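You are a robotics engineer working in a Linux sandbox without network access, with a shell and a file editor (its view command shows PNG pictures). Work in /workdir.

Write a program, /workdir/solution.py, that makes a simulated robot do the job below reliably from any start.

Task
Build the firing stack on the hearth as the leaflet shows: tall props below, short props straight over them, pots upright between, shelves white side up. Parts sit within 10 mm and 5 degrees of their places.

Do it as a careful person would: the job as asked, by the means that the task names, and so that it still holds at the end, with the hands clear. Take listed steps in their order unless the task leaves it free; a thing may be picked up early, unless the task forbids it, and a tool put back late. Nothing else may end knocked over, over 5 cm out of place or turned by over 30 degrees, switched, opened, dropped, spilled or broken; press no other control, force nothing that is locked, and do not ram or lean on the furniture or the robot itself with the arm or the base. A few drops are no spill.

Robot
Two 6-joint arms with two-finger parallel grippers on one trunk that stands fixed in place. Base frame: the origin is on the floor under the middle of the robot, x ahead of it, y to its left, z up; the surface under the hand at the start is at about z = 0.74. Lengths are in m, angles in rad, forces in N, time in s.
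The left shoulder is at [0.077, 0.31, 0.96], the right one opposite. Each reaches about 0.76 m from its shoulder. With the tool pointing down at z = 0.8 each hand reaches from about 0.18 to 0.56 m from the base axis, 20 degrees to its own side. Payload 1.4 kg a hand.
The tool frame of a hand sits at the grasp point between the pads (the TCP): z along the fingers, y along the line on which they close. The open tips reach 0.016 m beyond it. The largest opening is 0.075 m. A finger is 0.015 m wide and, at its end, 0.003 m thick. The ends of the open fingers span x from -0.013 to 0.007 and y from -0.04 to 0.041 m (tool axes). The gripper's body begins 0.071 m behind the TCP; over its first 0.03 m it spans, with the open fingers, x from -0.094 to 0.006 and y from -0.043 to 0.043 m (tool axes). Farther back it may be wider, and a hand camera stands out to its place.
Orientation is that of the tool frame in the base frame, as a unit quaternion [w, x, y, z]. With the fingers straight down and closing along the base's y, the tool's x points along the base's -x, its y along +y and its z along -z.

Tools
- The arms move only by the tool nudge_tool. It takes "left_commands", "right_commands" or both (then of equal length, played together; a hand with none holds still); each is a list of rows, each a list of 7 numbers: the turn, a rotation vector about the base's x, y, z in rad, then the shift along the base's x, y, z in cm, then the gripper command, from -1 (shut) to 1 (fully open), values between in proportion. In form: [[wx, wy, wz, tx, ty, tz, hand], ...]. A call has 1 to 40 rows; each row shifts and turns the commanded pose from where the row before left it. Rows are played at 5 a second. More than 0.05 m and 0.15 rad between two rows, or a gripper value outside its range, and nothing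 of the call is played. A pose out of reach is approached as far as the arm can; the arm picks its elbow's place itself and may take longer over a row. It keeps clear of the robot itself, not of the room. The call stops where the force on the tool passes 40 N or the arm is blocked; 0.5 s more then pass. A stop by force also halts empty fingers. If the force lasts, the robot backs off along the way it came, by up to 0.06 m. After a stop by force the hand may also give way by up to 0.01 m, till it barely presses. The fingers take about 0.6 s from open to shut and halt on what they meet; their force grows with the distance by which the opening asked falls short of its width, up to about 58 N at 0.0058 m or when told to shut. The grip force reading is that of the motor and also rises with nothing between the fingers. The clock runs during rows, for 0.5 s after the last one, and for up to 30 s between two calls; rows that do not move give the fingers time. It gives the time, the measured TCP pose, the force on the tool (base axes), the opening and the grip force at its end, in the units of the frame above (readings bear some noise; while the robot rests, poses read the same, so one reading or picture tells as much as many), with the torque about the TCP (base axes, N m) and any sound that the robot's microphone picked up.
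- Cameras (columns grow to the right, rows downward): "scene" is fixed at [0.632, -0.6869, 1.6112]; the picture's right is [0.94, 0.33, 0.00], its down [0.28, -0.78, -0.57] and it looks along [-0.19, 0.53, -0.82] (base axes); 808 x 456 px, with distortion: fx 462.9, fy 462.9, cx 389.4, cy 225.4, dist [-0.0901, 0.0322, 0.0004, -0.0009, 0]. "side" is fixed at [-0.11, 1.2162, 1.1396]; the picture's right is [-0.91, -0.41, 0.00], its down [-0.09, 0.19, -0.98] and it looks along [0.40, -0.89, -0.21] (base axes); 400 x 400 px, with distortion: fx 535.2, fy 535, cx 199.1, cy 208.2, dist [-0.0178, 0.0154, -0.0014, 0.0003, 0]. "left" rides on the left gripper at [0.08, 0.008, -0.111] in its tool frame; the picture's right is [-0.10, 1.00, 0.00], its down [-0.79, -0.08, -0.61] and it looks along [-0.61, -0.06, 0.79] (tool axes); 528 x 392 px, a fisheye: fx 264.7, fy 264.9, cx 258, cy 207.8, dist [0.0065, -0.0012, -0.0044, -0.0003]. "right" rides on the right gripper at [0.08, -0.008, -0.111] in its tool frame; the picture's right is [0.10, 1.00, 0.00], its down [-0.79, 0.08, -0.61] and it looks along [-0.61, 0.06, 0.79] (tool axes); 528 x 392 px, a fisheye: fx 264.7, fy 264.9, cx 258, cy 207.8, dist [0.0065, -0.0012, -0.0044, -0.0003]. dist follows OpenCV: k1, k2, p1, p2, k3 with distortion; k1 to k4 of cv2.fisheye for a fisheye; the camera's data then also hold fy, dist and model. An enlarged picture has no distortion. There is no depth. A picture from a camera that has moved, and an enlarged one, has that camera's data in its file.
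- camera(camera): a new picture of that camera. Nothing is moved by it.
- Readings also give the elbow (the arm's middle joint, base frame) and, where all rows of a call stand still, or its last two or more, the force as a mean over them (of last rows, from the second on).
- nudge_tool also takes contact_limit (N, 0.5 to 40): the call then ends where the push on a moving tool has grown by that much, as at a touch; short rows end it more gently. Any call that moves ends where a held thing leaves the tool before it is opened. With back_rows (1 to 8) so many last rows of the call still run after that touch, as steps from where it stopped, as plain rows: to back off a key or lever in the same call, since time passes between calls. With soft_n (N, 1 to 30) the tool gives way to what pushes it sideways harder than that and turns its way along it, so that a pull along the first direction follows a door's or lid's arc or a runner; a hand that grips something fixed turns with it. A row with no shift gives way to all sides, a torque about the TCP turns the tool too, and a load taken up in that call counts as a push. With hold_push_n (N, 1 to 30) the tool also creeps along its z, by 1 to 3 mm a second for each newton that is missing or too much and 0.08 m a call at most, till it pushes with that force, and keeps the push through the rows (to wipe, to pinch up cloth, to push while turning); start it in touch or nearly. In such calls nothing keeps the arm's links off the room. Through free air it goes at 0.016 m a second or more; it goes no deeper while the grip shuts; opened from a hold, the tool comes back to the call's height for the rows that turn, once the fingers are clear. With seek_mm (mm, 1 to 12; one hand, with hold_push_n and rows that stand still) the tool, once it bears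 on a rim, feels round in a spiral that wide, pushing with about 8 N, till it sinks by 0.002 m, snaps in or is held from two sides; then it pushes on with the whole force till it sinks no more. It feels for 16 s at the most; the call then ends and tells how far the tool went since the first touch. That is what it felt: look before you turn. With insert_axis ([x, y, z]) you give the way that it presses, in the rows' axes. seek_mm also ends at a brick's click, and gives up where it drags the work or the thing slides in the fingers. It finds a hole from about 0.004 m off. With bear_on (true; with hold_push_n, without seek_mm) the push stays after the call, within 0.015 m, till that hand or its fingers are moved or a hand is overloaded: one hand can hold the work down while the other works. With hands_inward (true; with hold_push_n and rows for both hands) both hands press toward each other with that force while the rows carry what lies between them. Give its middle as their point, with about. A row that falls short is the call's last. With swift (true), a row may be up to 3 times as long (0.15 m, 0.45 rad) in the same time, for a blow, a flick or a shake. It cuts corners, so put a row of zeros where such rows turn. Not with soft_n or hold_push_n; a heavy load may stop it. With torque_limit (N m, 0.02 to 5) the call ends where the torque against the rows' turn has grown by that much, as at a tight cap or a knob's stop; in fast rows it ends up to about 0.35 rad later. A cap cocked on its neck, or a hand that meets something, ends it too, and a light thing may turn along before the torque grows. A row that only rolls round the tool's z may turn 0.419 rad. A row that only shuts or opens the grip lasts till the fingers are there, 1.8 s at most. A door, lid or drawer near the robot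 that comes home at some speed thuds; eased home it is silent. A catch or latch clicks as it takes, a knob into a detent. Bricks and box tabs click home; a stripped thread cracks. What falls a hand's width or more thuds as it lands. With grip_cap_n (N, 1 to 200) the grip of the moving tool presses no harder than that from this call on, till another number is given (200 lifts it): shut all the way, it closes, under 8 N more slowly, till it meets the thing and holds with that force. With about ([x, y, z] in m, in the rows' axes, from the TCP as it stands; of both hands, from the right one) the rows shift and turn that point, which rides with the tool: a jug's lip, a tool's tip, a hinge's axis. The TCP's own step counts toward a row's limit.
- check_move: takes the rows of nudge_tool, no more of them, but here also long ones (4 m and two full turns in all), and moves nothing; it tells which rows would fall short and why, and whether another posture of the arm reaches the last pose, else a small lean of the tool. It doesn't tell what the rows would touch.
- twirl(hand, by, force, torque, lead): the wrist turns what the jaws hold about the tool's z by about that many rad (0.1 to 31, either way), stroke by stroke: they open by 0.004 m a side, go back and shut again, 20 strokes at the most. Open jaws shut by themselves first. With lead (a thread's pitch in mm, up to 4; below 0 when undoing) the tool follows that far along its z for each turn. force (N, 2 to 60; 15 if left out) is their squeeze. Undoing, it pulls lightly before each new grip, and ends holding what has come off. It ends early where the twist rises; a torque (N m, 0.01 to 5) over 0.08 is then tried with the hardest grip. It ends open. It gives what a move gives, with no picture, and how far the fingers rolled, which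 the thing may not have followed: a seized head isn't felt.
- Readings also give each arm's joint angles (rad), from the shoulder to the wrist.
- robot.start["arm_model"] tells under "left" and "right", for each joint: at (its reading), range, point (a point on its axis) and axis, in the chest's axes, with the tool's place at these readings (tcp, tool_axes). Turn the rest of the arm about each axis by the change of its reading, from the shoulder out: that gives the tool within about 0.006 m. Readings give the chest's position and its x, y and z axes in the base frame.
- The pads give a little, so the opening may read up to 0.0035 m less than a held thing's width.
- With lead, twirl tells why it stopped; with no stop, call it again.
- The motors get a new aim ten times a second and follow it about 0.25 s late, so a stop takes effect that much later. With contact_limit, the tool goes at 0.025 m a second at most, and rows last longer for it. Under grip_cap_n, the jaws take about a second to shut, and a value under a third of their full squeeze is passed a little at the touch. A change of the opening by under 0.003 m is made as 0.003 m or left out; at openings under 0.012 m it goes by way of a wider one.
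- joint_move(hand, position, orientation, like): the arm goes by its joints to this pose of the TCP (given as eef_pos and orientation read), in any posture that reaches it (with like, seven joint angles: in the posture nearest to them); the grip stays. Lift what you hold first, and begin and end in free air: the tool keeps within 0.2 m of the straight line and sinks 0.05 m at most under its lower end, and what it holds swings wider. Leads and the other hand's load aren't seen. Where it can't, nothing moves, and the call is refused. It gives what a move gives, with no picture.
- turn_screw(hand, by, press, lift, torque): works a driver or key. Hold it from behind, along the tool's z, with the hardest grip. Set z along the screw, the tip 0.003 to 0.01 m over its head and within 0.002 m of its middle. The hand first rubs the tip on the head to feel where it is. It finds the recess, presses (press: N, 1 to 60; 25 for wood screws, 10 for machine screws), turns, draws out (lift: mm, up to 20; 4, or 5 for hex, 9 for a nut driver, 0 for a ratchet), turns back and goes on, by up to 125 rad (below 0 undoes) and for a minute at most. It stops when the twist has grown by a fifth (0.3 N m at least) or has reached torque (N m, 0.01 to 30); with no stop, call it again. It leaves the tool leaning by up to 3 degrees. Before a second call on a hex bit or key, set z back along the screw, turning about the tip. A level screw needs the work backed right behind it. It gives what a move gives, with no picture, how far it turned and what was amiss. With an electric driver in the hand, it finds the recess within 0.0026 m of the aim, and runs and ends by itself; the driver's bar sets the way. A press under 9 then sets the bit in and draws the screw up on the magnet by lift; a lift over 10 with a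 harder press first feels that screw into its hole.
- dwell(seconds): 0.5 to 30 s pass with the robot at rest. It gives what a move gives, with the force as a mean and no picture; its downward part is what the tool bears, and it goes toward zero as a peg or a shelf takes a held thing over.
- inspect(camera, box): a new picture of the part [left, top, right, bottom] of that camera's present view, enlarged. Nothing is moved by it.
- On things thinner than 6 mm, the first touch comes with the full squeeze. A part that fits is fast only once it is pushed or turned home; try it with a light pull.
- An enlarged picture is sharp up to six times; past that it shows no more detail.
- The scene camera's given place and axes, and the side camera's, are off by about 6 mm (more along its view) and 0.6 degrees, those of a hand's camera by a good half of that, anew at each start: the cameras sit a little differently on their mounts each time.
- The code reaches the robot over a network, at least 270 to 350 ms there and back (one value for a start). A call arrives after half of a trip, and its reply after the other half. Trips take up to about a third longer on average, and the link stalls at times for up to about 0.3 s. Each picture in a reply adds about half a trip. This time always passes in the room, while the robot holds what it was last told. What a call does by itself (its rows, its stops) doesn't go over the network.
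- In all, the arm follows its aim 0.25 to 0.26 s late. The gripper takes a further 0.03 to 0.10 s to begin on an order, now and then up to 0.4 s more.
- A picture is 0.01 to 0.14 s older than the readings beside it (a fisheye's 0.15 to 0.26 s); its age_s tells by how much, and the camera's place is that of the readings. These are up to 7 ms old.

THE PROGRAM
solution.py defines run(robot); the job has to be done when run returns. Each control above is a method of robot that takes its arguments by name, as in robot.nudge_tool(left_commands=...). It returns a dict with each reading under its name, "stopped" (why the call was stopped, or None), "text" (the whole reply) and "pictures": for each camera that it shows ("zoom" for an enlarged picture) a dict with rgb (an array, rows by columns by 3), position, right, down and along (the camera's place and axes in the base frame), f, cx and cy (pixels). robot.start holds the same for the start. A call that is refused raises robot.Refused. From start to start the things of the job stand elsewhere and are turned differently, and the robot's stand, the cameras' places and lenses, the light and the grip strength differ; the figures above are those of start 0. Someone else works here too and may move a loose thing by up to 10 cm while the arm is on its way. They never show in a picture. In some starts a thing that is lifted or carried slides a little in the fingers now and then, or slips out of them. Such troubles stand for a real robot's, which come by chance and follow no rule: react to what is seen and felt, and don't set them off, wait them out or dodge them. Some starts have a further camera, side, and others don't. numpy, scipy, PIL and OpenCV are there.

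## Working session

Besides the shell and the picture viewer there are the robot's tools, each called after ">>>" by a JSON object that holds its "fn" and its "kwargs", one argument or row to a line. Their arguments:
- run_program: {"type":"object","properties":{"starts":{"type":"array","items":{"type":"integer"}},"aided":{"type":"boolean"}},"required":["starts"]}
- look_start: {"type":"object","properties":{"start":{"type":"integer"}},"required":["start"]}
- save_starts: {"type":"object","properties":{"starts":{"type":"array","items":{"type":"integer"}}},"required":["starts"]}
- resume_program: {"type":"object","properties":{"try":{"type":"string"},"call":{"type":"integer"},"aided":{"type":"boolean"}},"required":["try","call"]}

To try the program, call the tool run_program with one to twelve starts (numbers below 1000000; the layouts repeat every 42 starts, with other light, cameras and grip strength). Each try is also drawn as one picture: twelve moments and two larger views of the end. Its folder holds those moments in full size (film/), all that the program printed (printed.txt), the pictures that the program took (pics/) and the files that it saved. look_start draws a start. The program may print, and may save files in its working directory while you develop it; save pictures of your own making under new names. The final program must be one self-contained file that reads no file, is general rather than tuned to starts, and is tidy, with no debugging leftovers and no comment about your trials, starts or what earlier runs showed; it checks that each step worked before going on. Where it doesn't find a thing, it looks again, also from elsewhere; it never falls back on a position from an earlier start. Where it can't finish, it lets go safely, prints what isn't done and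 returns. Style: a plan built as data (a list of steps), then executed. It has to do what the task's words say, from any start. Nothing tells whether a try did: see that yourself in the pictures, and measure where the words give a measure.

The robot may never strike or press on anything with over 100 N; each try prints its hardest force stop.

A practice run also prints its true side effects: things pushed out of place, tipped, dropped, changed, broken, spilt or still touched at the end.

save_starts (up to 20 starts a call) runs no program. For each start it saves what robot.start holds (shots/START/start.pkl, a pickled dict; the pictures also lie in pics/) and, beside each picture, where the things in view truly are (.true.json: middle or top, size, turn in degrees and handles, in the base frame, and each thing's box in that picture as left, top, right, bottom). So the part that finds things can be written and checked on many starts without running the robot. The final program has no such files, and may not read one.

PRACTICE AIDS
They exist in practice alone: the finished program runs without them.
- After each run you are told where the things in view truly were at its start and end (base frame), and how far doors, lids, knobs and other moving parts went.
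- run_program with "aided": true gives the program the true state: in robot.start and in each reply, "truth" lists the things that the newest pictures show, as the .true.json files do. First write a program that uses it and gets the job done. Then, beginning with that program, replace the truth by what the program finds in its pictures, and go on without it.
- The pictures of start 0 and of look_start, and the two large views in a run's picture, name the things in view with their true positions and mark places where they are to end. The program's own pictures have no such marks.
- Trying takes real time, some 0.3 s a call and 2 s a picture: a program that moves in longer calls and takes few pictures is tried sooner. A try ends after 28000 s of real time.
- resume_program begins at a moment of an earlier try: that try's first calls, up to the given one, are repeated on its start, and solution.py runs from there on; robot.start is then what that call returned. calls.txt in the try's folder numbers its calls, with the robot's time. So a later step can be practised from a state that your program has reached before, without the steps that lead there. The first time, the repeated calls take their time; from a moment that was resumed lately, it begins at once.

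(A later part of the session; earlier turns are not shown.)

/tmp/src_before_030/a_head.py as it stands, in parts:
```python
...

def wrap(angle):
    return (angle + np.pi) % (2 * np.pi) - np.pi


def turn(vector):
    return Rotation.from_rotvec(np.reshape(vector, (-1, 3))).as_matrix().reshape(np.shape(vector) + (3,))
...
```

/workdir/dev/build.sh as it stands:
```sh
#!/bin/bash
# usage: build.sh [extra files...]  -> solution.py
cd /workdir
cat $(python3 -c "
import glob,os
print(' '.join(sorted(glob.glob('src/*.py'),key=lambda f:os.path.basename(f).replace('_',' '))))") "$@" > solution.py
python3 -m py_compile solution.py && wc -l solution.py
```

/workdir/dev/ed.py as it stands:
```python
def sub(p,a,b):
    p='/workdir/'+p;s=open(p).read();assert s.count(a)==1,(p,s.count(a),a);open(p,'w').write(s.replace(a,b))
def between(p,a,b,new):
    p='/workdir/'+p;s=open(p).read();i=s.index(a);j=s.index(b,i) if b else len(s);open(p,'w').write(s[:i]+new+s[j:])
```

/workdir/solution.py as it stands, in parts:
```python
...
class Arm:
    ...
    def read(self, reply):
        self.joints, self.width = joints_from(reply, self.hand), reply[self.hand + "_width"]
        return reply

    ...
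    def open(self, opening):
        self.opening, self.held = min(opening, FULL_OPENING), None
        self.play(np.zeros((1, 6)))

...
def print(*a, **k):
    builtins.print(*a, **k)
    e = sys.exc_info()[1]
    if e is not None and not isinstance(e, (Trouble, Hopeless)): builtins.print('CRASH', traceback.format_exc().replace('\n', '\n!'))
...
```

```bash
cd /workdir; n=$(grep -n "held up on their way round" runs/032_start90/log.txt | head -1 | cut -d: -f1); sed -n "$((n-22)),$((n+32))p" runs/032_start90/log.txt | cut -c1-200; echo; grep -c "held up on their way round" runs/0{23,24,25,30,31,32}_*/log.txt | grep -v ":0"
```

```text
   #166 t333 l relax n2 cmd [ 0.8 -0.3  4.6] did [-0.6 -0.6 -0.1] at [511.9  54.8 830.1] lag [-1.   1.5 -2.1] F [ 0.7 -1.  -0.9] w24.3 g20.9 
   #167 t334 l open n2 cmd [0. 0. 0.] did [-0.2  0.1 -0.1] at [511.7  54.9 830. ] lag [0.8 0.5 0.1] F [ 1.7 -1.1 -0.2] w37.2 g0.1 
   #168 t336 l glide n6 cmd [ 0.2  0.1 60.1] did [ 0.1  0.9 58.4] at [511.8  55.8 888.5] lag [ 0.4 -0.2  1.8] F [-0.2 -0.1 -0.8] w37.2 g0.0 
   look44 l [1250 1035] corr [-0.2 -1.  -0.   0.  -0.1 -0. ] 
   confirm tall prop [97 73] rel [-26.7 -47.6  40. ] err[ 0.3 -0.   0.5] tilt 0.0/0
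DONE tall prop off [-0.7 -0.3 -0.   0.  -0.  -0. ]
TAKE beaker left pitch 28/28 tilt 0/0 cost 0.7 at [ 411.6 -177.9  740. ] cpu 69
   #170 t342 l follow n13 cmd [-110.4 -231.5  -23.4] did [-103.2 -230.3  -20.1] at [ 408.4 -175.3  868.4] lag [ 0.2  0.9 -5.4] F [ 0.7 -0.4  0.3] w37.2 g0.1 
   #171 t344 l open n2 cmd [0. 0. 0.] did [ 0.3 -0.4  0.3] at [ 408.7 -175.7  868.6] lag [-0.3  0.4 -0.3] F [-0.4  1.  -0.2] w58.1 g0.0 
   look45 l [701 560] corr [ 2.3  0.5 -1.2 -0.1  0.   0. ] 
   confirm beaker [138 128] rel [-131.9 -277.2    0. ] err[1.1 0.8 0. ] tilt 0.0/0
   #173 t346 l glide n7 cmd [ -2.2   1.4 -43. ] did [ -1.5   1.8 -41.6] at [ 408.9 -173.3  826.2] lag [-0.6  0.2 -1.5] F [ 0.5 -0.5  0.8] w58.1 g0.2 
   look46 l [765 583] corr [ 0.9 -0.7  0.  -0.2 -0.   0.1] 
   confirm beaker [164 157] rel [-132.  -277.3    0. ] err[0.9 0.7 0. ] tilt 0.0/0
   #175 t348 l lower n5 cmd [ -1.1  -0.2 -12.1] did [ -0.4   0.1 -10.7] at [ 409.2 -173.7  815.7] lag [-1.2  0.  -2.8] F [ 0.7 -0.2  0.9] w58.1 g0.0 
   #176 t350 l lower n5 cmd [ -0.7  -0.3 -11.4] did [ -1.7  -0.9 -10.7] at [ 407.6 -174.6  804.9] lag [-0.1  0.7 -3.4] F [-0.2  1.6  1.2] w58.1 g0.2 
   #177 t352 l lower n3 cmd [ 1.1  0.6 -6. ] did [ 1.4 -0.4 -6.3] at [ 409.  -175.   798.6] lag [-0.4  1.8 -3.1] F [-1.2  0.7  0.2] w58.1 g0.0 
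   #178 t353 l lower n2 cmd [-0.3  1.1 -2.9] did [-0.   0.9 -3.4] at [ 409.  -174.1  795.2] lag [-0.7  1.9 -2.5] F [0.8 0.3 0. ] w58.1 g0.0 
   #179 t354 l lower n2 cmd [-0.3  0.2 -2. ] did [-1.9  2.7 -8.2] at [ 407.1 -171.3  787. ] lag [ 0.9 -0.6  3.7] F [ 0.  -0.4  0.6] w58.1 g0.1 
   look47 l [694 520] corr [-1.1  0.  -0.3  0.1  0.1 -0.1] 
   #181 t356 l relax n2 cmd [-0.9  0.6 -3.8] did [0. 0. 0.] at [ 406.1 -171.4  786.7] lag [0. 0. 0.] F [-1.6  1.5  0. ] w58.1 g0.0 
FORGET beaker [ 411.7 -177.4  770. ] err[1.  0.7 0. ] tilt 0.0/0
set a beaker at 60 degrees, 0 mm over the hearth: the fingers were held up on their way round the beaker
SEARCH ['beaker'] cpu 69
   #182 t364 l follow n38 cmd [-156.1  702.3  216.4] did [-171.   683.6  217.3] at [ 235.2  512.3 1004. ] lag [-0.4  0.2  2.5] F [ 0.1 -0.3  0.4] w58.1 g0.0 
   #183 t369 r follow n20 cmd [121.8 388.8 -92.6] did [110.1 387.4 -86.8] at [ 369.6 -136.7  915.8] lag [ 2.1 -0.7 -3.2] F [ 0.   0.  -0.5] w56.2 g0.0 
   look48 r [794 647] corr [ 0.6 -2.2 -1.2 -0.2  0.   0.2] 
   #185 t373 r follow n14 cmd [  6.5 -43.5   3.1] did [  6.9 -42.5   0.2] at [ 376.9 -181.   915.1] lag [-0.6 -0.5  3. ] F [0.7 1.7 0. ] w56.2 g0.0 
   look49 r [857 727] corr [-0.7  2.  -0.2  0.1 -0.   0.4] 
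   #187 t378 r follow n16 cmd [ 28.2 -10.8   5.5] did [ 26.2 -10.2   6.9] at [ 402.5 -189.6  921.9] lag [ 1.6 -0.1 -0.8] F [-0.8  0.4 -0.3] w56.2 g0.0 
   look50 r [616 541] corr [-0.1 -0.6  0.  -0.1 -0.  -0.2] 
FOUND cpu 83 ('beaker', [412.0, -178.0, 770.0], 'err[1.  0.5 0. ] tilt 0.0/0', '')
FOUND cpu 83
FOUND cpu 84
TAKE beaker left pitch 33/33 tilt 0/0 cost 0.7 at [ 411.7 -177.6  740. ] cpu 84
   #189 t400 r follow n29 cmd [-155.3 -338.1   86.9] did [-141.3 -337.    82.2] at [ 261.2 -527.2 1004.1] lag [-2.6  0.6  1.2] F [ 0.9 -0.2  0.8] w56.2 g0.0 
   #190 t408 l follow n36 cmd [ 160.3 -703.9 -137. ] did [ 175.4 -684.1 -138.7] at [ 410.6 -171.9  865.3] lag [-0.5 -1.3 -2.6] F [-0.5  0.7  0.2] w58.1 g0.0 
   #191 t409 l open n2 cmd [0. 0. 0.] did [0. 0. 0.] at [ 410.6 -171.9  865.3] lag [0. 0. 0.] F [0.4 0.5 0.6] w58.1 g0.2 
   look51 l [635 502] corr [ 1.5  0.5 -0.  -0.  -0.2  0.1] 
   confirm beaker [143 135] rel [-131.7 -277.3    0. ] err[1.2 0.6 0. ] tilt 0.0/0
   #193 t412 l glide n7 cmd [ -2.   -1.9 -40.5] did [ -0.2  -3.1 -38. ] at [ 411.7 -174.4  827.4] lag [-1.4  1.4 -2.4] F [ 0.2 -0.9 -0.4] w58.1 g0.1 
   look52 l [726 549] corr [-0.6 -0.6 -0.2 -0.  -0.  -0.1] 
   confirm beaker [169 158] rel [-131.6 -277.3    0. ] err[1.3 0.7 0. ] tilt 0.0/0
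   #195 t413 l settle n2 cmd [-0.6  1.7 -0.1] did [-1.4  1.7 -4. ] at [ 409.8 -173.3  823.3] lag [-0.7  1.4  1.6] F [ 0.2 -0.7  0.2] w58.1 g0.1 
   #196 t415 l lower n5 cmd [  0.5   0.3 -11.9] did [ 0.6 -0.6 -8.4] at [ 410.4 -173.9  814.9] lag [-0.7  2.4 -2. ] F [-0.3 -0.7  0.9] w58.1 g0.1 
   #197 t417 l lower n5 cmd [ -0.1   1.  -11.1] did [ -0.4   0.7 -10. ] at [ 410.  -173.3  804.9] lag [-0.4  2.7 -3. ] F [-0.5 -0.2 -0.4] w58.1 g0.0 
   #198 t418 l lower n3 cmd [ 0.3  0.3 -6.1] did [-0.5  0.7 -6.8] at [ 409.5 -172.5  798.1] lag [ 0.4  2.4 -2.3] F [ 0.2 -0.2 -0.7] w58.1 g0.1 
   #199 t419 l lower n2 cmd [ 0.8 -0.4 -2.7] did [-0.1  0.8 -4.6] at [ 409.4 -171.7  793.5] lag [ 1.4  1.2 -0.4] F [-1.1  1.4  0.3] w58.1 g0.1 
   look53 l [755 544] corr [-0.9 -1.5  0.6 -0.1 -0.  -0.2] 
   #201 t421 l settle n2 cmd [ 1.6 -0.1 -1. ] did [ 2.3 -0.6 -0.1] at [ 410.8 -173.6  794. ] lag [ 0.7  1.7 -1.3] F [-0.7  0.8  0.3] w58.1 g0.1 
   #202 t422 l settle n2 cmd [-0.3  0.4 -1. ] did [-1.5 -1.6  0.1] at [ 409.2 -175.2  794.1] lag [ 1.9  3.8 -2.4] F [-1.9  3.6  0.6] w58.1 g0.1 
   #203 t424 l settle n2 cmd [ 1.   1.8 -1.1] did [ 2.4  1.5 -0.3] at [ 411.7 -173.8  793.8] lag [ 0.4  4.1 -3.2] F [-0.6  0.2 -0.1] w58.1 g0.2 
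   #204 t425 l settle n2 cmd [-1.   0.6 -0.9] did [-1.6  2.6 -4.1] at [ 410.1 -171.2  789.6] lag [1.  2.1 0.1] F [ 1.2 -0.3 -0.1] w58.1 g0.1 
   #205 t426 l settle n2 cmd [ 0.3 -1.5  2.6] did [-0.7 -1.   1.2] at [ 409.4 -172.2  790.8] lag [2.  1.6 1.4] F [-1.5  0.3  0.8] w58.1 g0.1 
   #206 t427 l settle n2 cmd [ 0.8 -0.7  1.6] did [ 0.9 -1.2  0.6] at [ 410.4 -173.4  791.4] lag [1.9 2.1 2.4] F [ 0.2  0.4 -1. ] w58.1 g0.1 

runs/023_start30/log.txt:1
runs/031_start91/log.txt:1
runs/032_start90/log.txt:1
```

```bash
cd /workdir; grep -n "is not in the" runs/032_start98/log.txt; for n in $(grep -n "is not in the" runs/032_start98/log.txt | cut -d: -f1); do sed -n "$((n-5)),$((n))p" runs/032_start98/log.txt | cut -c1-220; done; echo; for r in 023 024 025 030 031 032; do echo $r $(cat runs/${r}_*/log.txt | grep -c "^TAKE") $(cat runs/${r}_*/log.txt | grep -c "is not in the"); done; grep -h "is not in the" runs/0{23,24,25,30,31,32}_*/log.txt | sed 's/.*: //' | sort | uniq -c
```

```text
597:set a cone pack at 90 degrees, 140 mm over the hearth: the cone pack is not in the left hand
668:set a vase at 270 degrees, 140 mm over the hearth: the vase is not in the right hand
   #499 t934 l lower n3 cmd [-0.8 -0.4 -3.1] did [-1.8 -0.8 -5.3] at [497.2 428.7 761.1] lag [-1.5 -0.7  1.2] F [-1.1 -0.5  0.7] w32.9 g0.1 
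   look107 l [520 377] corr [-0.3  0.7 -0.2  0.1 -0.   0.1] 
   #501 t938 l shut n4 cmd [0. 0. 0.] did [ 0.7 -0.8  0.4] at [497.7 428.5 761.3] lag [-4.1 -0.4 -1. ] F [-0.5  0.3  0.9] w19.6 g9.2 
PUT [546.1  56.1 920. ]
   #502 t940 l follow n32 cmd [  53.8 -368.9  215.1] did [ 2.9 -1.  97.1] at [500.6 427.5 858.4] lag [  40.3 -371.   113.5] F [ 2.8  1.4 -1. ] w0.0 g0.1 stopped in row 7 (left hand): the held thing left the tool; the com
set a cone pack at 90 degrees, 140 mm over the hearth: the cone pack is not in the left hand
   look119 r [127  90] corr [ 0.2  0.8  0.7 -0.1 -0.   0.2] 
   #556 t1059 r settle n2 cmd [ 1.9 -1.1  0.8] did [ 2.5 -1.7  0.6] at [ 515.2 -399.5  763.5] lag [-0.1 -2.   1.7] F [-0.2 -0.4  1.2] w58.1 g0.0 
   #557 t1062 r shut n4 cmd [0. 0. 0.] did [0.1 0.3 0. ] at [ 515.3 -399.2  763.5] lag [-2.6 -1.7 -0.5] F [-0.9  0.3  0.7] w44.8 g8.4 
PUT [544.4 -51.9 920. ]
   #558 t1065 r follow n31 cmd [ 20.4 358.6 213. ] did [ 1.7  2.  97.2] at [ 517.  -397.2  860.6] lag [ 23.5 343.3 113.1] F [ 0.3 -0.1  1.1] w22.0 g0.2 stopped in row 7 (right hand): the held thing left the tool; the com
set a vase at 270 degrees, 140 mm over the hearth: the vase is not in the right hand

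023 71 3
024 99 0
025 203 1
030 203 3
031 200 3
032 194 3
      1 the beaker is not in the right hand
      1 the bowl is not in the left hand
      1 the cone pack is not in the left hand
      2 the shelf is not in the left hand
      1 the short prop is not in the right hand
      4 the tall prop is not in the left hand
      3 the vase is not in the right hand
```

```bash
cd /workdir; dev/build.sh; awk 'length>120{print FILENAME": "FNR": "length}' solution.py; grep -n -i "truth\|debug\|trial\|open(\|pickle\|TODO\|start [0-9]\|print(" solution.py; python3 - <<'E'
import ast,re
src=open('solution.py').read(); t=ast.parse(src)
names=set()
for n in ast.walk(t):
    if isinstance(n,(ast.FunctionDef,ast.ClassDef)): names.add(n.name)
    if isinstance(n,ast.Import): names|={(a.asname or a.name) for a in n.names}
    if isinstance(n,ast.ImportFrom): names|={(a.asname or a.name) for a in n.names}
for n in t.body:
    if isinstance(n,ast.Assign):
        for x in ast.walk(n.targets[0]):
            if isinstance(x,ast.Name): names.add(x.id)
print('used once:',[n for n in names if len(re.findall(r'\b'+n+r'\b',src))<2])
E
md5sum solution.py; cp solution.py dev/final_v1.py
```

```text
1998 solution.py
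906:    def open(self, opening):
1766:        arm.open(transfer.opening)
1788:            arm.open(transfer.opening)
1837:        arm.open(arm.width + FINGER_ROOM)
1871:                    arm.open(arm.width + FINGER_ROOM)
1985:            print(f"{plan[index].name}: {trouble}")
1996:        print("Not done:", *(step.name for step in left), sep="\n  ")
1998:        print("The firing stack is built.")
used once: ['__str__', 'wrap']
e066b92af2c288787061eaa17e1045e2  solution.py
```

```bash
cd /workdir; python3 - <<'E'
import sys; sys.path.insert(0,'dev')
from ed import sub
sub('src/a_head.py','''def wrap(angle):
    return (angle + np.pi) % (2 * np.pi) - np.pi


''','')
E
dev/build.sh; grep -n "\bwrap\b" solution.py; python3 -c "import solution; print(len(solution.STACK), solution.run)"; md5sum solution.py; cp solution.py dev/final_v1.py
```

```text
1994 solution.py
16 <function run at 0x7f97d37e2980>
53c8c690b69e27f3a2a222899dec3806  solution.py
```

>>> {"fn": "run_program", "kwargs": {
  "starts": [40,41,100,101,102,104,105,106,107,108,109,110]
}}

```text
start 40: the program ran to its end; ended at 1063 s after 545 calls; force stops 0; side effects: none; picture: runs/033_start40/film.png
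truly, at the start (base frame, m): tall kiln prop middle [0.27, 0.138, 0.777], turned 129.0 degrees; raw blue beaker middle [0.292, -0.277, 0.77], turned -1.0 degrees; tall kiln prop middle [0.271, 0.343, 0.777], turned -126.0 degrees; raw blue beaker middle [0.271, -0.14, 0.77], turned 105.0 degrees; tall kiln prop middle [0.256, 0.435, 0.777], turned -93.0 degrees; raw blue beaker middle [0.492, -0.364, 0.77], turned 79.0 degrees; kiln shelf middle [0.427, 0.299, 0.759], turned -100.0 degrees; short kiln prop middle [0.271, 0.21, 0.762], turned 145.0 degrees; raw pink bowl middle [0.286, 0.556, 0.756], turned -145.0 degrees; short kiln prop middle [0.275, 0.018, 0.762], turned 8.0 degrees; raw pink bowl middle [0.442, 0.544, 0.756], turned 103.0 degrees; short kiln prop middle [0.288, -0.063, 0.762], turned -108.0 degrees; raw pink bowl middle [0.459, -0.288, 0.756], turned 170.0 degrees; kiln shelf middle [0.446, -0.093, 0.759], turned -79.0 degrees; raw green vase middle [0.292, -0.212, 0.771], turned -83.0 degrees; cone pack middle [0.338, 0.472, 0.765], turned -155.0 degrees
truly, at the end (base frame, m): tall kiln prop middle [0.363, 0.147, 0.817], turned 127.0 degrees; raw blue beaker middle [0.335, 0.101, 0.81], turned 28.0 degrees; tall kiln prop middle [0.443, 0.099, 0.817], turned 152.0 degrees; raw blue beaker middle [0.418, 0.147, 0.81], turned 144.0 degrees; tall kiln prop middle [0.362, 0.053, 0.817], turned 163.0 degrees; raw blue beaker middle [0.418, 0.054, 0.81], turned 128.0 degrees; kiln shelf middle [0.389, 0.099, 0.86], turned -131.0 degrees; short kiln prop middle [0.362, 0.146, 0.887], turned 63.0 degrees; raw pink bowl middle [0.335, 0.099, 0.881], turned 83.0 degrees; short kiln prop middle [0.362, 0.052, 0.887], turned -5.0 degrees; raw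 pink bowl middle [0.416, 0.145, 0.881], turned 41.0 degrees; short kiln prop middle [0.443, 0.101, 0.887], turned -69.0 degrees; raw pink bowl middle [0.418, 0.054, 0.881], turned -160.0 degrees; kiln shelf middle [0.388, 0.102, 0.915], turned -61.0 degrees; raw green vase middle [0.391, 0.046, 0.951], turned -95.0 degrees; cone pack middle [0.388, 0.154, 0.945], turned 0.0 degrees
set a tall prop at 120 degrees, 0 mm over the hearth: the tall prop is not in the left hand
The firing stack is built.

start 41: the program ran to its end; ended at 1035 s after 544 calls; force stops 0; side effects: none; picture: runs/033_start41/film.png
truly, at the start (base frame, m): tall kiln prop middle [0.35, 0.053, 0.777], turned 69.0 degrees; raw blue beaker middle [0.336, -0.276, 0.77], turned -87.0 degrees; tall kiln prop middle [0.359, 0.163, 0.777], turned 176.0 degrees; raw blue beaker middle [0.316, -0.19, 0.77], turned 17.0 degrees; tall kiln prop middle [0.373, 0.334, 0.777], turned 23.0 degrees; raw blue beaker middle [0.423, -0.317, 0.77], turned -7.0 degrees; kiln shelf middle [0.556, 0.251, 0.759], turned -123.0 degrees; short kiln prop middle [0.411, 0.201, 0.762], turned -102.0 degrees; raw pink bowl middle [0.393, 0.431, 0.756], turned 110.0 degrees; short kiln prop middle [0.35, -0.032, 0.762], turned 89.0 degrees; raw pink bowl middle [0.541, 0.416, 0.756], turned 7.0 degrees; short kiln prop middle [0.356, -0.129, 0.762], turned -61.0 degrees; raw pink bowl middle [0.617, -0.334, 0.756], turned 149.0 degrees; kiln shelf middle [0.525, -0.15, 0.759], turned -68.0 degrees; raw green vase middle [0.349, -0.407, 0.771], turned 180.0 degrees; cone pack middle [0.486, 0.432, 0.765], turned -84.0 degrees
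truly, at the end (base frame, m): tall kiln prop middle [0.462, 0.004, 0.817], turned 49.0 degrees; raw blue beaker middle [0.517, 0.001, 0.81], turned -96.0 degrees; tall kiln prop middle [0.543, 0.05, 0.817], turned 165.0 degrees; raw blue beaker middle [0.517, 0.097, 0.81], turned 68.0 degrees; tall kiln prop middle [0.463, 0.096, 0.817], turned -8.0 degrees; raw blue beaker middle [0.435, 0.05, 0.81], turned 103.0 degrees; kiln shelf middle [0.489, 0.049, 0.86], turned -143.0 degrees; short kiln prop middle [0.461, 0.097, 0.887], turned -112.0 degrees; raw pink bowl middle [0.435, 0.05, 0.881], turned -11.0 degrees; short kiln prop middle [0.543, 0.051, 0.887], turned 110.0 degrees; raw pink bowl middle [0.515, 0.096, 0.881], turned -12.0 degrees; short kiln prop middle [0.462, 0.003, 0.887], turned -51.0 degrees; raw pink bowl middle [0.519, 0.007, 0.881], turned 180.0 degrees; kiln shelf middle [0.489, 0.049, 0.915], turned -68.0 degrees; raw green vase middle [0.491, -0.004, 0.951], turned -130.0 degrees; cone pack middle [0.489, 0.104, 0.945], turned 0.0 degrees
The firing stack is built.

start 100: the program ran to its end; ended at 1033 s after 553 calls; force stops 0; side effects: none; picture: runs/033_start100/film.png
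truly, at the start (base frame, m): tall kiln prop middle [0.376, -0.014, 0.777], turned 165.0 degrees; raw blue beaker middle [0.605, -0.51, 0.77], turned 99.0 degrees; tall kiln prop middle [0.476, 0.192, 0.777], turned -113.0 degrees; raw blue beaker middle [0.513, -0.485, 0.77], turned 157.0 degrees; tall kiln prop middle [0.423, 0.211, 0.777], turned -108.0 degrees; raw blue beaker middle [0.383, -0.302, 0.77], turned -178.0 degrees; kiln shelf middle [0.604, 0.195, 0.759], turned -84.0 degrees; short kiln prop middle [0.403, 0.101, 0.762], turned -124.0 degrees; raw pink bowl middle [0.443, 0.281, 0.756], turned -96.0 degrees; short kiln prop middle [0.38, -0.069, 0.762], turned -99.0 degrees; raw pink bowl middle [0.574, 0.367, 0.756], turned -98.0 degrees; short kiln prop middle [0.402, -0.137, 0.762], turned 28.0 degrees; raw pink bowl middle [0.675, -0.362, 0.756], turned -170.0 degrees; kiln shelf middle [0.547, -0.285, 0.759], turned -87.0 degrees; raw green vase middle [0.49, -0.576, 0.771], turned 141.0 degrees; cone pack middle [0.441, 0.036, 0.765], turned -43.0 degrees
truly, at the end (base frame, m): tall kiln prop middle [0.513, -0.098, 0.817], turned 114.0 degrees; raw blue beaker middle [0.566, -0.004, 0.81], turned 140.0 degrees; tall kiln prop middle [0.513, -0.003, 0.817], turned -133.0 degrees; raw blue beaker middle [0.566, -0.097, 0.81], turned -164.0 degrees; raw blue beaker middle [0.483, -0.049, 0.81], turned -91.0 degrees; kiln shelf middle [0.539, -0.051, 0.915], turned -105.0 degrees; short kiln prop middle [0.512, -0.003, 0.887], turned -125.0 degrees; raw pink bowl middle [0.565, -0.003, 0.881], turned -116.0 degrees; short kiln prop middle [0.594, -0.051, 0.887], turned -99.0 degrees; raw pink bowl middle [0.487, -0.052, 0.881], turned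 -109.0 degrees; short kiln prop middle [0.513, -0.098, 0.887], turned 17.0 degrees; raw pink bowl middle [0.565, -0.098, 0.881], turned -140.0 degrees; kiln shelf middle [0.539, -0.049, 0.86], turned -67.0 degrees; raw green vase middle [0.541, -0.103, 0.951], turned -168.0 degrees; cone pack middle [0.542, 0.003, 0.945], turned 0.0 degrees
set a beaker at 180 degrees, 0 mm over the hearth: a beaker is not where it was
The firing stack is built.

start 101: the program ran to its end; ended at 1102 s after 573 calls; force stops 0; side effects: none; picture: runs/033_start101/film.png
truly, at the start (base frame, m): tall kiln prop middle [0.355, 0.03, 0.777], turned -26.0 degrees; raw blue beaker middle [0.57, -0.539, 0.77], turned 171.0 degrees; tall kiln prop middle [0.334, 0.159, 0.777], turned -116.0 degrees; raw blue beaker middle [0.372, -0.359, 0.77], turned 46.0 degrees; tall kiln prop middle [0.392, 0.197, 0.777], turned -64.0 degrees; raw blue beaker middle [0.562, -0.409, 0.77], turned -174.0 degrees; kiln shelf middle [0.535, 0.146, 0.759], turned -107.0 degrees; short kiln prop middle [0.342, -0.018, 0.762], turned -82.0 degrees; raw pink bowl middle [0.363, 0.364, 0.756], turned 40.0 degrees; short kiln prop middle [0.35, -0.09, 0.762], turned 53.0 degrees; raw pink bowl middle [0.496, 0.405, 0.756], turned -20.0 degrees; short kiln prop middle [0.371, -0.189, 0.762], turned -79.0 degrees; raw pink bowl middle [0.47, -0.579, 0.756], turned 31.0 degrees; kiln shelf middle [0.527, -0.24, 0.759], turned -83.0 degrees; raw green vase middle [0.406, -0.455, 0.771], turned -163.0 degrees; cone pack middle [0.661, 0.346, 0.765], turned -142.0 degrees
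truly, at the end (base frame, m): tall kiln prop middle [0.463, -0.098, 0.817], turned -56.0 degrees; raw blue beaker middle [0.517, -0.003, 0.81], turned 171.0 degrees; tall kiln prop middle [0.544, -0.05, 0.817], turned -145.0 degrees; raw blue beaker middle [0.518, -0.096, 0.81], turned 87.0 degrees; tall kiln prop middle [0.462, -0.003, 0.817], turned -84.0 degrees; raw blue beaker middle [0.436, -0.049, 0.81], turned -73.0 degrees; kiln shelf middle [0.488, -0.052, 0.915], turned -117.0 degrees; short kiln prop middle [0.462, -0.004, 0.887], turned -74.0 degrees; raw pink bowl middle [0.434, -0.052, 0.881], turned -59.0 degrees; short kiln prop middle [0.544, -0.05, 0.887], turned 64.0 degrees; raw pink bowl middle [0.516, -0.004, 0.881], turned -51.0 degrees; short kiln prop middle [0.463, -0.097, 0.887], turned -69.0 degrees; raw pink bowl middle [0.518, -0.098, 0.881], turned 83.0 degrees; kiln shelf middle [0.488, -0.05, 0.86], turned -73.0 degrees; raw green vase middle [0.489, -0.105, 0.951], turned -123.0 degrees; cone pack middle [0.49, 0.002, 0.945], turned 0.0 degrees
set a short prop at 120 degrees, 85 mm over the hearth: a short prop is not where it was
The firing stack is built.

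start 102: the program ran to its end; ended at 1210 s after 632 calls; force stops 0; side effects: none; picture: runs/033_start102/film.png
truly, at the start (base frame, m): tall kiln prop middle [0.333, 0.105, 0.777], turned -1.0 degrees; raw blue beaker middle [0.271, 0.078, 0.77], turned -159.0 degrees; tall kiln prop middle [0.325, 0.253, 0.777], turned 10.0 degrees; raw blue beaker middle [0.4, -0.342, 0.77], turned 141.0 degrees; tall kiln prop middle [0.314, 0.334, 0.777], turned 26.0 degrees; raw blue beaker middle [0.342, -0.211, 0.77], turned -95.0 degrees; kiln shelf middle [0.492, 0.243, 0.759], turned -107.0 degrees; short kiln prop middle [0.316, 0.179, 0.762], turned 125.0 degrees; raw pink bowl middle [0.618, 0.458, 0.756], turned 141.0 degrees; short kiln prop middle [0.306, -0.013, 0.762], turned -119.0 degrees; raw pink bowl middle [0.643, 0.347, 0.756], turned 148.0 degrees; short kiln prop middle [0.4, -0.184, 0.762], turned -75.0 degrees; raw pink bowl middle [0.377, -0.12, 0.756], turned -136.0 degrees; kiln shelf middle [0.532, -0.148, 0.759], turned -82.0 degrees; raw green vase middle [0.511, -0.398, 0.771], turned 104.0 degrees; cone pack middle [0.448, 0.528, 0.765], turned 6.0 degrees
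truly, at the end (base frame, m): tall kiln prop middle [0.412, 0.097, 0.817], turned -3.0 degrees; raw blue beaker middle [0.467, 0.098, 0.81], turned -120.0 degrees; tall kiln prop middle [0.493, 0.05, 0.817], turned 7.0 degrees; raw blue beaker middle [0.466, 0.003, 0.81], turned 170.0 degrees; tall kiln prop middle [0.412, 0.003, 0.817], turned -54.0 degrees; raw blue beaker middle [0.385, 0.05, 0.81], turned -37.0 degrees; kiln shelf middle [0.439, 0.05, 0.86], turned -129.0 degrees; short kiln prop middle [0.411, 0.096, 0.887], turned 134.0 degrees; raw pink bowl middle [0.466, 0.096, 0.881], turned 99.0 degrees; short kiln prop middle [0.494, 0.051, 0.887], turned -90.0 degrees; raw pink bowl middle [0.386, 0.051, 0.881], turned 55.0 degrees; short kiln prop middle [0.412, 0.003, 0.887], turned -67.0 degrees; raw pink bowl middle [0.467, 0.004, 0.881], turned -148.0 degrees; kiln shelf middle [0.439, 0.052, 0.915], turned -74.0 degrees; raw green vase middle [0.441, -0.006, 0.951], turned -104.0 degrees; cone pack middle [0.441, 0.104, 0.945], turned 0.0 degrees
set a short prop at 240 degrees, 85 mm over the hearth: a short prop is not where it was
set a vase at 270 degrees, 140 mm over the hearth: the vase is not in the right hand
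The firing stack is built.

start 104: the program ran to its end; ended at 1006 s after 545 calls; force stops 0; side effects: none; picture: runs/033_start104/film.png
truly, at the start (base frame, m): tall kiln prop middle [0.381, 0.118, 0.777], turned -96.0 degrees; raw blue beaker middle [0.369, -0.231, 0.77], turned -86.0 degrees; tall kiln prop middle [0.329, 0.158, 0.777], turned -57.0 degrees; raw blue beaker middle [0.475, -0.292, 0.77], turned 128.0 degrees; tall kiln prop middle [0.408, 0.316, 0.777], turned 168.0 degrees; raw blue beaker middle [0.755, -0.206, 0.77], turned 3.0 degrees; kiln shelf middle [0.544, 0.239, 0.759], turned -71.0 degrees; short kiln prop middle [0.328, 0.212, 0.762], turned -73.0 degrees; raw pink bowl middle [0.576, 0.53, 0.756], turned 86.0 degrees; short kiln prop middle [0.357, -0.051, 0.762], turned 79.0 degrees; raw pink bowl middle [0.396, 0.455, 0.756], turned 40.0 degrees; short kiln prop middle [0.379, -0.129, 0.762], turned -96.0 degrees; raw pink bowl middle [0.629, -0.404, 0.756], turned 112.0 degrees; kiln shelf middle [0.505, -0.139, 0.759], turned -96.0 degrees; raw green vase middle [0.399, -0.374, 0.771], turned 86.0 degrees; cone pack middle [0.574, 0.393, 0.765], turned -30.0 degrees
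truly, at the end (base frame, m): tall kiln prop middle [0.544, 0.05, 0.817], turned -93.0 degrees; raw blue beaker middle [0.518, 0.096, 0.81], turned -33.0 degrees; tall kiln prop middle [0.463, 0.003, 0.817], turned -35.0 degrees; raw blue beaker middle [0.517, 0.004, 0.81], turned 150.0 degrees; tall kiln prop middle [0.463, 0.097, 0.817], turned 139.0 degrees; raw blue beaker middle [0.438, 0.049, 0.81], turned -5.0 degrees; kiln shelf middle [0.488, 0.05, 0.86], turned -79.0 degrees; short kiln prop middle [0.461, 0.097, 0.887], turned -72.0 degrees; raw pink bowl middle [0.518, 0.097, 0.881], turned 37.0 degrees; short kiln prop middle [0.544, 0.051, 0.887], turned 101.0 degrees; raw pink bowl middle [0.435, 0.05, 0.881], turned -79.0 degrees; short kiln prop middle [0.464, 0.005, 0.887], turned -84.0 degrees; raw pink bowl middle [0.518, 0.003, 0.881], turned 155.0 degrees; kiln shelf middle [0.491, 0.051, 0.915], turned -105.0 degrees; raw green vase middle [0.491, -0.003, 0.951], turned 140.0 degrees; cone pack middle [0.49, 0.104, 0.945], turned 0.0 degrees
The firing stack is built.

start 105: the program ran to its end; ended at 1015 s after 549 calls; force stops 0; side effects: none; picture: runs/033_start105/film.png
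truly, at the start (base frame, m): tall kiln prop middle [0.35, 0.094, 0.777], turned 95.0 degrees; raw blue beaker middle [0.644, -0.227, 0.77], turned -151.0 degrees; tall kiln prop middle [0.323, 0.2, 0.777], turned -101.0 degrees; raw blue beaker middle [0.543, -0.438, 0.77], turned 36.0 degrees; tall kiln prop middle [0.393, 0.28, 0.777], turned 108.0 degrees; raw blue beaker middle [0.353, -0.254, 0.77], turned 112.0 degrees; kiln shelf middle [0.562, 0.23, 0.759], turned -76.0 degrees; short kiln prop middle [0.427, 0.219, 0.762], turned 24.0 degrees; raw pink bowl middle [0.492, 0.458, 0.756], turned 17.0 degrees; short kiln prop middle [0.33, -0.01, 0.762], turned -86.0 degrees; raw pink bowl middle [0.665, 0.385, 0.756], turned -116.0 degrees; short kiln prop middle [0.384, -0.046, 0.762], turned 92.0 degrees; raw pink bowl middle [0.745, -0.269, 0.756], turned -101.0 degrees; kiln shelf middle [0.499, -0.219, 0.759], turned -91.0 degrees; raw green vase middle [0.397, -0.367, 0.771], turned 53.0 degrees; cone pack middle [0.34, 0.372, 0.765], turned -40.0 degrees
truly, at the end (base frame, m): tall kiln prop middle [0.543, 0.05, 0.817], turned 85.0 degrees; raw blue beaker middle [0.514, 0.003, 0.81], turned -141.0 degrees; tall kiln prop middle [0.462, 0.096, 0.817], turned -90.0 degrees; raw blue beaker middle [0.436, 0.05, 0.81], turned 136.0 degrees; tall kiln prop middle [0.462, 0.003, 0.817], turned 67.0 degrees; raw blue beaker middle [0.518, 0.097, 0.81], turned 163.0 degrees; kiln shelf middle [0.487, 0.05, 0.86], turned -86.0 degrees; short kiln prop middle [0.461, 0.096, 0.887], turned 3.0 degrees; raw pink bowl middle [0.435, 0.051, 0.881], turned -94.0 degrees; short kiln prop middle [0.541, 0.052, 0.887], turned -66.0 degrees; raw pink bowl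 middle [0.518, 0.095, 0.881], turned -146.0 degrees; short kiln prop middle [0.464, 0.002, 0.887], turned 93.0 degrees; raw pink bowl middle [0.516, 0.003, 0.881], turned -100.0 degrees; kiln shelf middle [0.489, 0.05, 0.915], turned -81.0 degrees; raw green vase middle [0.49, -0.003, 0.951], turned 103.0 degrees; cone pack middle [0.489, 0.103, 0.945], turned 0.0 degrees
set a bowl at 300 degrees, 85 mm over the hearth: the fingers were held up on their way round the bowl
The firing stack is built.

start 106: the program ran to its end; ended at 1090 s after 602 calls; force stops 0; side effects: none; picture: runs/033_start106/film.png
truly, at the start (base frame, m): tall kiln prop middle [0.325, 0.152, 0.777], turned -106.0 degrees; raw blue beaker middle [0.356, -0.192, 0.77], turned 61.0 degrees; tall kiln prop middle [0.403, 0.158, 0.777], turned -88.0 degrees; raw blue beaker middle [0.568, -0.051, 0.77], turned -13.0 degrees; tall kiln prop middle [0.364, 0.283, 0.777], turned -125.0 degrees; raw blue beaker middle [0.329, -0.281, 0.77], turned 17.0 degrees; kiln shelf middle [0.514, 0.311, 0.759], turned -100.0 degrees; short kiln prop middle [0.373, 0.221, 0.762], turned 10.0 degrees; raw pink bowl middle [0.372, 0.409, 0.756], turned 79.0 degrees; short kiln prop middle [0.352, 0.01, 0.762], turned -24.0 degrees; raw pink bowl middle [0.7, 0.378, 0.756], turned 25.0 degrees; short kiln prop middle [0.375, -0.123, 0.762], turned -96.0 degrees; raw pink bowl middle [0.549, -0.42, 0.756], turned 37.0 degrees; kiln shelf middle [0.505, -0.175, 0.759], turned -90.0 degrees; raw green vase middle [0.647, -0.241, 0.771], turned 12.0 degrees; cone pack middle [0.319, 0.222, 0.765], turned -16.0 degrees
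truly, at the end (base frame, m): tall kiln prop middle [0.463, 0.002, 0.817], turned -86.0 degrees; raw blue beaker middle [0.518, 0.098, 0.81], turned 101.0 degrees; tall kiln prop middle [0.543, 0.049, 0.817], turned -78.0 degrees; raw blue beaker middle [0.433, 0.052, 0.81], turned 128.0 degrees; tall kiln prop middle [0.463, 0.096, 0.817], turned -165.0 degrees; raw blue beaker middle [0.516, 0.004, 0.81], turned -3.0 degrees; kiln shelf middle [0.489, 0.049, 0.86], turned -119.0 degrees; short kiln prop middle [0.463, 0.097, 0.887], turned -20.0 degrees; raw pink bowl middle [0.434, 0.049, 0.881], turned -30.0 degrees; short kiln prop middle [0.545, 0.049, 0.887], turned -55.0 degrees; raw pink bowl middle [0.519, 0.096, 0.881], turned 5.0 degrees; short kiln prop middle [0.463, 0.002, 0.887], turned -85.0 degrees; raw pink bowl middle [0.518, 0.002, 0.881], turned 66.0 degrees; kiln shelf middle [0.489, 0.05, 0.915], turned -80.0 degrees; raw green vase middle [0.49, -0.003, 0.951], turned 42.0 degrees; cone pack middle [0.49, 0.104, 0.945], turned 0.0 degrees
The firing stack is built.

start 107: the program ran to its end; ended at 1038 s after 529 calls; force stops 0; side effects: none; picture: runs/033_start107/film.png
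truly, at the start (base frame, m): tall kiln prop middle [0.273, -0.005, 0.777], turned -140.0 degrees; raw blue beaker middle [0.441, -0.487, 0.77], turned -51.0 degrees; tall kiln prop middle [0.31, 0.069, 0.777], turned -83.0 degrees; raw blue beaker middle [0.342, -0.396, 0.77], turned 49.0 degrees; tall kiln prop middle [0.335, 0.21, 0.777], turned -54.0 degrees; raw blue beaker middle [0.435, -0.413, 0.77], turned -106.0 degrees; kiln shelf middle [0.483, 0.113, 0.759], turned -80.0 degrees; short kiln prop middle [0.222, 0.027, 0.762], turned -100.0 degrees; raw pink bowl middle [0.512, 0.367, 0.756], turned 47.0 degrees; short kiln prop middle [0.308, -0.144, 0.762], turned -145.0 degrees; raw pink bowl middle [0.287, 0.302, 0.756], turned 89.0 degrees; short kiln prop middle [0.258, -0.155, 0.762], turned 99.0 degrees; raw pink bowl middle [0.341, -0.538, 0.756], turned -65.0 degrees; kiln shelf middle [0.462, -0.225, 0.759], turned -99.0 degrees; raw green vase middle [0.248, -0.278, 0.771], turned -5.0 degrees; cone pack middle [0.495, 0.294, 0.765], turned -97.0 degrees
truly, at the end (base frame, m): tall kiln prop middle [0.362, -0.003, 0.817], turned -160.0 degrees; raw blue beaker middle [0.416, -0.096, 0.81], turned 10.0 degrees; tall kiln prop middle [0.443, -0.049, 0.817], turned -73.0 degrees; raw blue beaker middle [0.337, -0.049, 0.81], turned 150.0 degrees; tall kiln prop middle [0.363, -0.097, 0.817], turned -74.0 degrees; raw blue beaker middle [0.416, -0.003, 0.81], turned -85.0 degrees; kiln shelf middle [0.39, -0.051, 0.915], turned -99.0 degrees; short kiln prop middle [0.363, -0.098, 0.887], turned -109.0 degrees; raw pink bowl middle [0.416, -0.004, 0.881], turned 0.0 degrees; short kiln prop middle [0.444, -0.05, 0.887], turned -165.0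 degrees; raw pink bowl middle [0.334, -0.051, 0.881], turned -51.0 degrees; short kiln prop middle [0.362, -0.002, 0.887], turned 141.0 degrees; raw pink bowl middle [0.416, -0.095, 0.881], turned 6.0 degrees; kiln shelf middle [0.389, -0.05, 0.86], turned -68.0 degrees; raw green vase middle [0.39, -0.104, 0.951], turned -44.0 degrees; cone pack middle [0.389, 0.003, 0.945], turned 0.0 degrees
set a bowl at 60 degrees, 85 mm over the hearth: a bowl is not where it was
The firing stack is built.

start 108: the program ran to its end; ended at 992 s after 531 calls; force stops 0; side effects: none; picture: runs/033_start108/film.png
truly, at the start (base frame, m): tall kiln prop middle [0.386, 0.175, 0.777], turned 113.0 degrees; raw blue beaker middle [0.302, -0.232, 0.77], turned 37.0 degrees; tall kiln prop middle [0.289, 0.137, 0.777], turned 16.0 degrees; raw blue beaker middle [0.403, -0.42, 0.77], turned 64.0 degrees; tall kiln prop middle [0.385, 0.261, 0.777], turned -158.0 degrees; raw blue beaker middle [0.286, -0.331, 0.77], turned 134.0 degrees; kiln shelf middle [0.535, 0.236, 0.759], turned -87.0 degrees; short kiln prop middle [0.321, 0.248, 0.762], turned -127.0 degrees; raw pink bowl middle [0.261, 0.439, 0.756], turned 0.0 degrees; short kiln prop middle [0.284, -0.058, 0.762], turned -102.0 degrees; raw pink bowl middle [0.365, 0.386, 0.756], turned 36.0 degrees; short kiln prop middle [0.323, -0.11, 0.762], turned 9.0 degrees; raw pink bowl middle [0.55, -0.354, 0.756], turned 59.0 degrees; kiln shelf middle [0.451, -0.199, 0.759], turned -86.0 degrees; raw green vase middle [0.356, -0.342, 0.771], turned -88.0 degrees; cone pack middle [0.618, 0.419, 0.765], turned 6.0 degrees
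truly, at the end (base frame, m): tall kiln prop middle [0.494, 0.05, 0.817], turned 143.0 degrees; raw blue beaker middle [0.467, 0.097, 0.81], turned 87.0 degrees; tall kiln prop middle [0.413, 0.098, 0.817], turned 47.0 degrees; raw blue beaker middle [0.467, 0.005, 0.81], turned 113.0 degrees; tall kiln prop middle [0.412, 0.003, 0.817], turned 172.0 degrees; raw blue beaker middle [0.386, 0.051, 0.81], turned -86.0 degrees; kiln shelf middle [0.44, 0.048, 0.86], turned -106.0 degrees; short kiln prop middle [0.411, 0.096, 0.887], turned -148.0 degrees; raw pink bowl middle [0.385, 0.051, 0.881], turned -150.0 degrees; short kiln prop middle [0.493, 0.051, 0.887], turned -71.0 degrees; raw pink bowl middle [0.466, 0.096, 0.881], turned -13.0 degrees; short kiln prop middle [0.412, 0.003, 0.887], turned 10.0 degrees; raw pink bowl middle [0.468, 0.005, 0.881], turned 80.0 degrees; kiln shelf middle [0.438, 0.048, 0.915], turned -66.0 degrees; raw green vase middle [0.442, -0.002, 0.951], turned -47.0 degrees; cone pack middle [0.441, 0.104, 0.945], turned 0.0 degrees
The firing stack is built.

start 109: the program ran to its end; ended at 1034 s after 557 calls; force stops 0; side effects: none; picture: runs/033_start109/film.png
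truly, at the start (base frame, m): tall kiln prop middle [0.34, 0.121, 0.777], turned 124.0 degrees; raw blue beaker middle [0.365, -0.226, 0.77], turned 98.0 degrees; tall kiln prop middle [0.367, 0.334, 0.777], turned 38.0 degrees; raw blue beaker middle [0.489, -0.404, 0.77], turned 107.0 degrees; tall kiln prop middle [0.396, 0.428, 0.777], turned -65.0 degrees; raw blue beaker middle [0.45, -0.264, 0.77], turned -177.0 degrees; kiln shelf middle [0.524, 0.296, 0.759], turned -87.0 degrees; short kiln prop middle [0.384, 0.23, 0.762], turned -133.0 degrees; raw pink bowl middle [0.416, 0.556, 0.756], turned 71.0 degrees; short kiln prop middle [0.396, -0.014, 0.762], turned 164.0 degrees; raw pink bowl middle [0.666, 0.454, 0.756], turned 119.0 degrees; short kiln prop middle [0.331, 0.064, 0.762], turned -95.0 degrees; raw pink bowl middle [0.526, -0.224, 0.756], turned 33.0 degrees; kiln shelf middle [0.579, -0.071, 0.759], turned -81.0 degrees; raw green vase middle [0.337, -0.312, 0.771], turned -121.0 degrees; cone pack middle [0.544, 0.489, 0.765], turned 21.0 degrees
truly, at the end (base frame, m): tall kiln prop middle [0.462, 0.147, 0.817], turned 124.0 degrees; raw blue beaker middle [0.517, 0.149, 0.81], turned 136.0 degrees; tall kiln prop middle [0.462, 0.053, 0.817], turned -1.0 degrees; raw blue beaker middle [0.436, 0.101, 0.81], turned 107.0 degrees; tall kiln prop middle [0.543, 0.099, 0.817], turned -104.0 degrees; raw blue beaker middle [0.516, 0.054, 0.81], turned -156.0 degrees; kiln shelf middle [0.489, 0.099, 0.86], turned -106.0 degrees; short kiln prop middle [0.462, 0.052, 0.887], turned -174.0 degrees; raw pink bowl middle [0.435, 0.098, 0.881], turned -59.0 degrees; short kiln prop middle [0.543, 0.101, 0.887], turned 174.0 degrees;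 raw pink bowl middle [0.516, 0.143, 0.881], turned 79.0 degrees; short kiln prop middle [0.461, 0.148, 0.887], turned -54.0 degrees; raw pink bowl middle [0.519, 0.055, 0.881], turned 44.0 degrees; kiln shelf middle [0.49, 0.1, 0.915], turned -71.0 degrees; raw green vase middle [0.492, 0.048, 0.951], turned -50.0 degrees; cone pack middle [0.492, 0.152, 0.945], turned 0.0 degrees
set a beaker at 60 degrees, 0 mm over the hearth: a beaker is not where it was
The firing stack is built.

start 110: the program ran to its end; ended at 1050 s after 550 calls; force stops 0; side effects: none; picture: runs/033_start110/film.png
truly, at the start (base frame, m): tall kiln prop middle [0.296, -0.041, 0.777], turned -66.0 degrees; raw blue beaker middle [0.565, -0.161, 0.77], turned -165.0 degrees; tall kiln prop middle [0.285, 0.104, 0.777], turned -168.0 degrees; raw blue beaker middle [0.523, -0.529, 0.77], turned -57.0 degrees; tall kiln prop middle [0.349, 0.232, 0.777], turned -67.0 degrees; raw blue beaker middle [0.33, -0.563, 0.77], turned 8.0 degrees; kiln shelf middle [0.487, 0.122, 0.759], turned -107.0 degrees; short kiln prop middle [0.344, 0.108, 0.762], turned 84.0 degrees; raw pink bowl middle [0.493, 0.355, 0.756], turned -176.0 degrees; short kiln prop middle [0.324, -0.149, 0.762], turned -65.0 degrees; raw pink bowl middle [0.279, 0.282, 0.756], turned 54.0 degrees; short kiln prop middle [0.282, -0.289, 0.762], turned -110.0 degrees; raw pink bowl middle [0.408, -0.574, 0.756], turned 7.0 degrees; kiln shelf middle [0.444, -0.329, 0.759], turned -75.0 degrees; raw green vase middle [0.294, -0.369, 0.771], turned -150.0 degrees; cone pack middle [0.381, 0.334, 0.765], turned 153.0 degrees
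truly, at the end (base frame, m): tall kiln prop middle [0.413, -0.147, 0.817], turned -106.0 degrees; raw blue beaker middle [0.466, -0.054, 0.81], turned -155.0 degrees; tall kiln prop middle [0.493, -0.101, 0.817], turned 157.0 degrees; raw blue beaker middle [0.466, -0.147, 0.81], turned 3.0 degrees; tall kiln prop middle [0.412, -0.054, 0.817], turned -108.0 degrees; raw blue beaker middle [0.385, -0.1, 0.81], turned 134.0 degrees; kiln shelf middle [0.439, -0.102, 0.915], turned -108.0 degrees; short kiln prop middle [0.413, -0.055, 0.887], turned 64.0 degrees; raw pink bowl middle [0.467, -0.055, 0.881], turned -176.0 degrees; short kiln prop middle [0.492, -0.102, 0.887], turned -66.0 degrees; raw pink bowl middle [0.468, -0.148, 0.881], turned 3.0 degrees; short kiln prop middle [0.413, -0.148, 0.887], turned -140.0 degrees; raw pink bowl middle [0.386, -0.099, 0.881], turned 126.0 degrees; kiln shelf middle [0.439, -0.098, 0.86], turned -45.0 degrees; raw green vase middle [0.44, -0.154, 0.951], turned -121.0 degrees; cone pack middle [0.441, -0.044, 0.945], turned 0.0 degrees
set a vase at 270 degrees, 140 mm over the hearth: the vase is not seen where it should be
The firing stack is built.
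```

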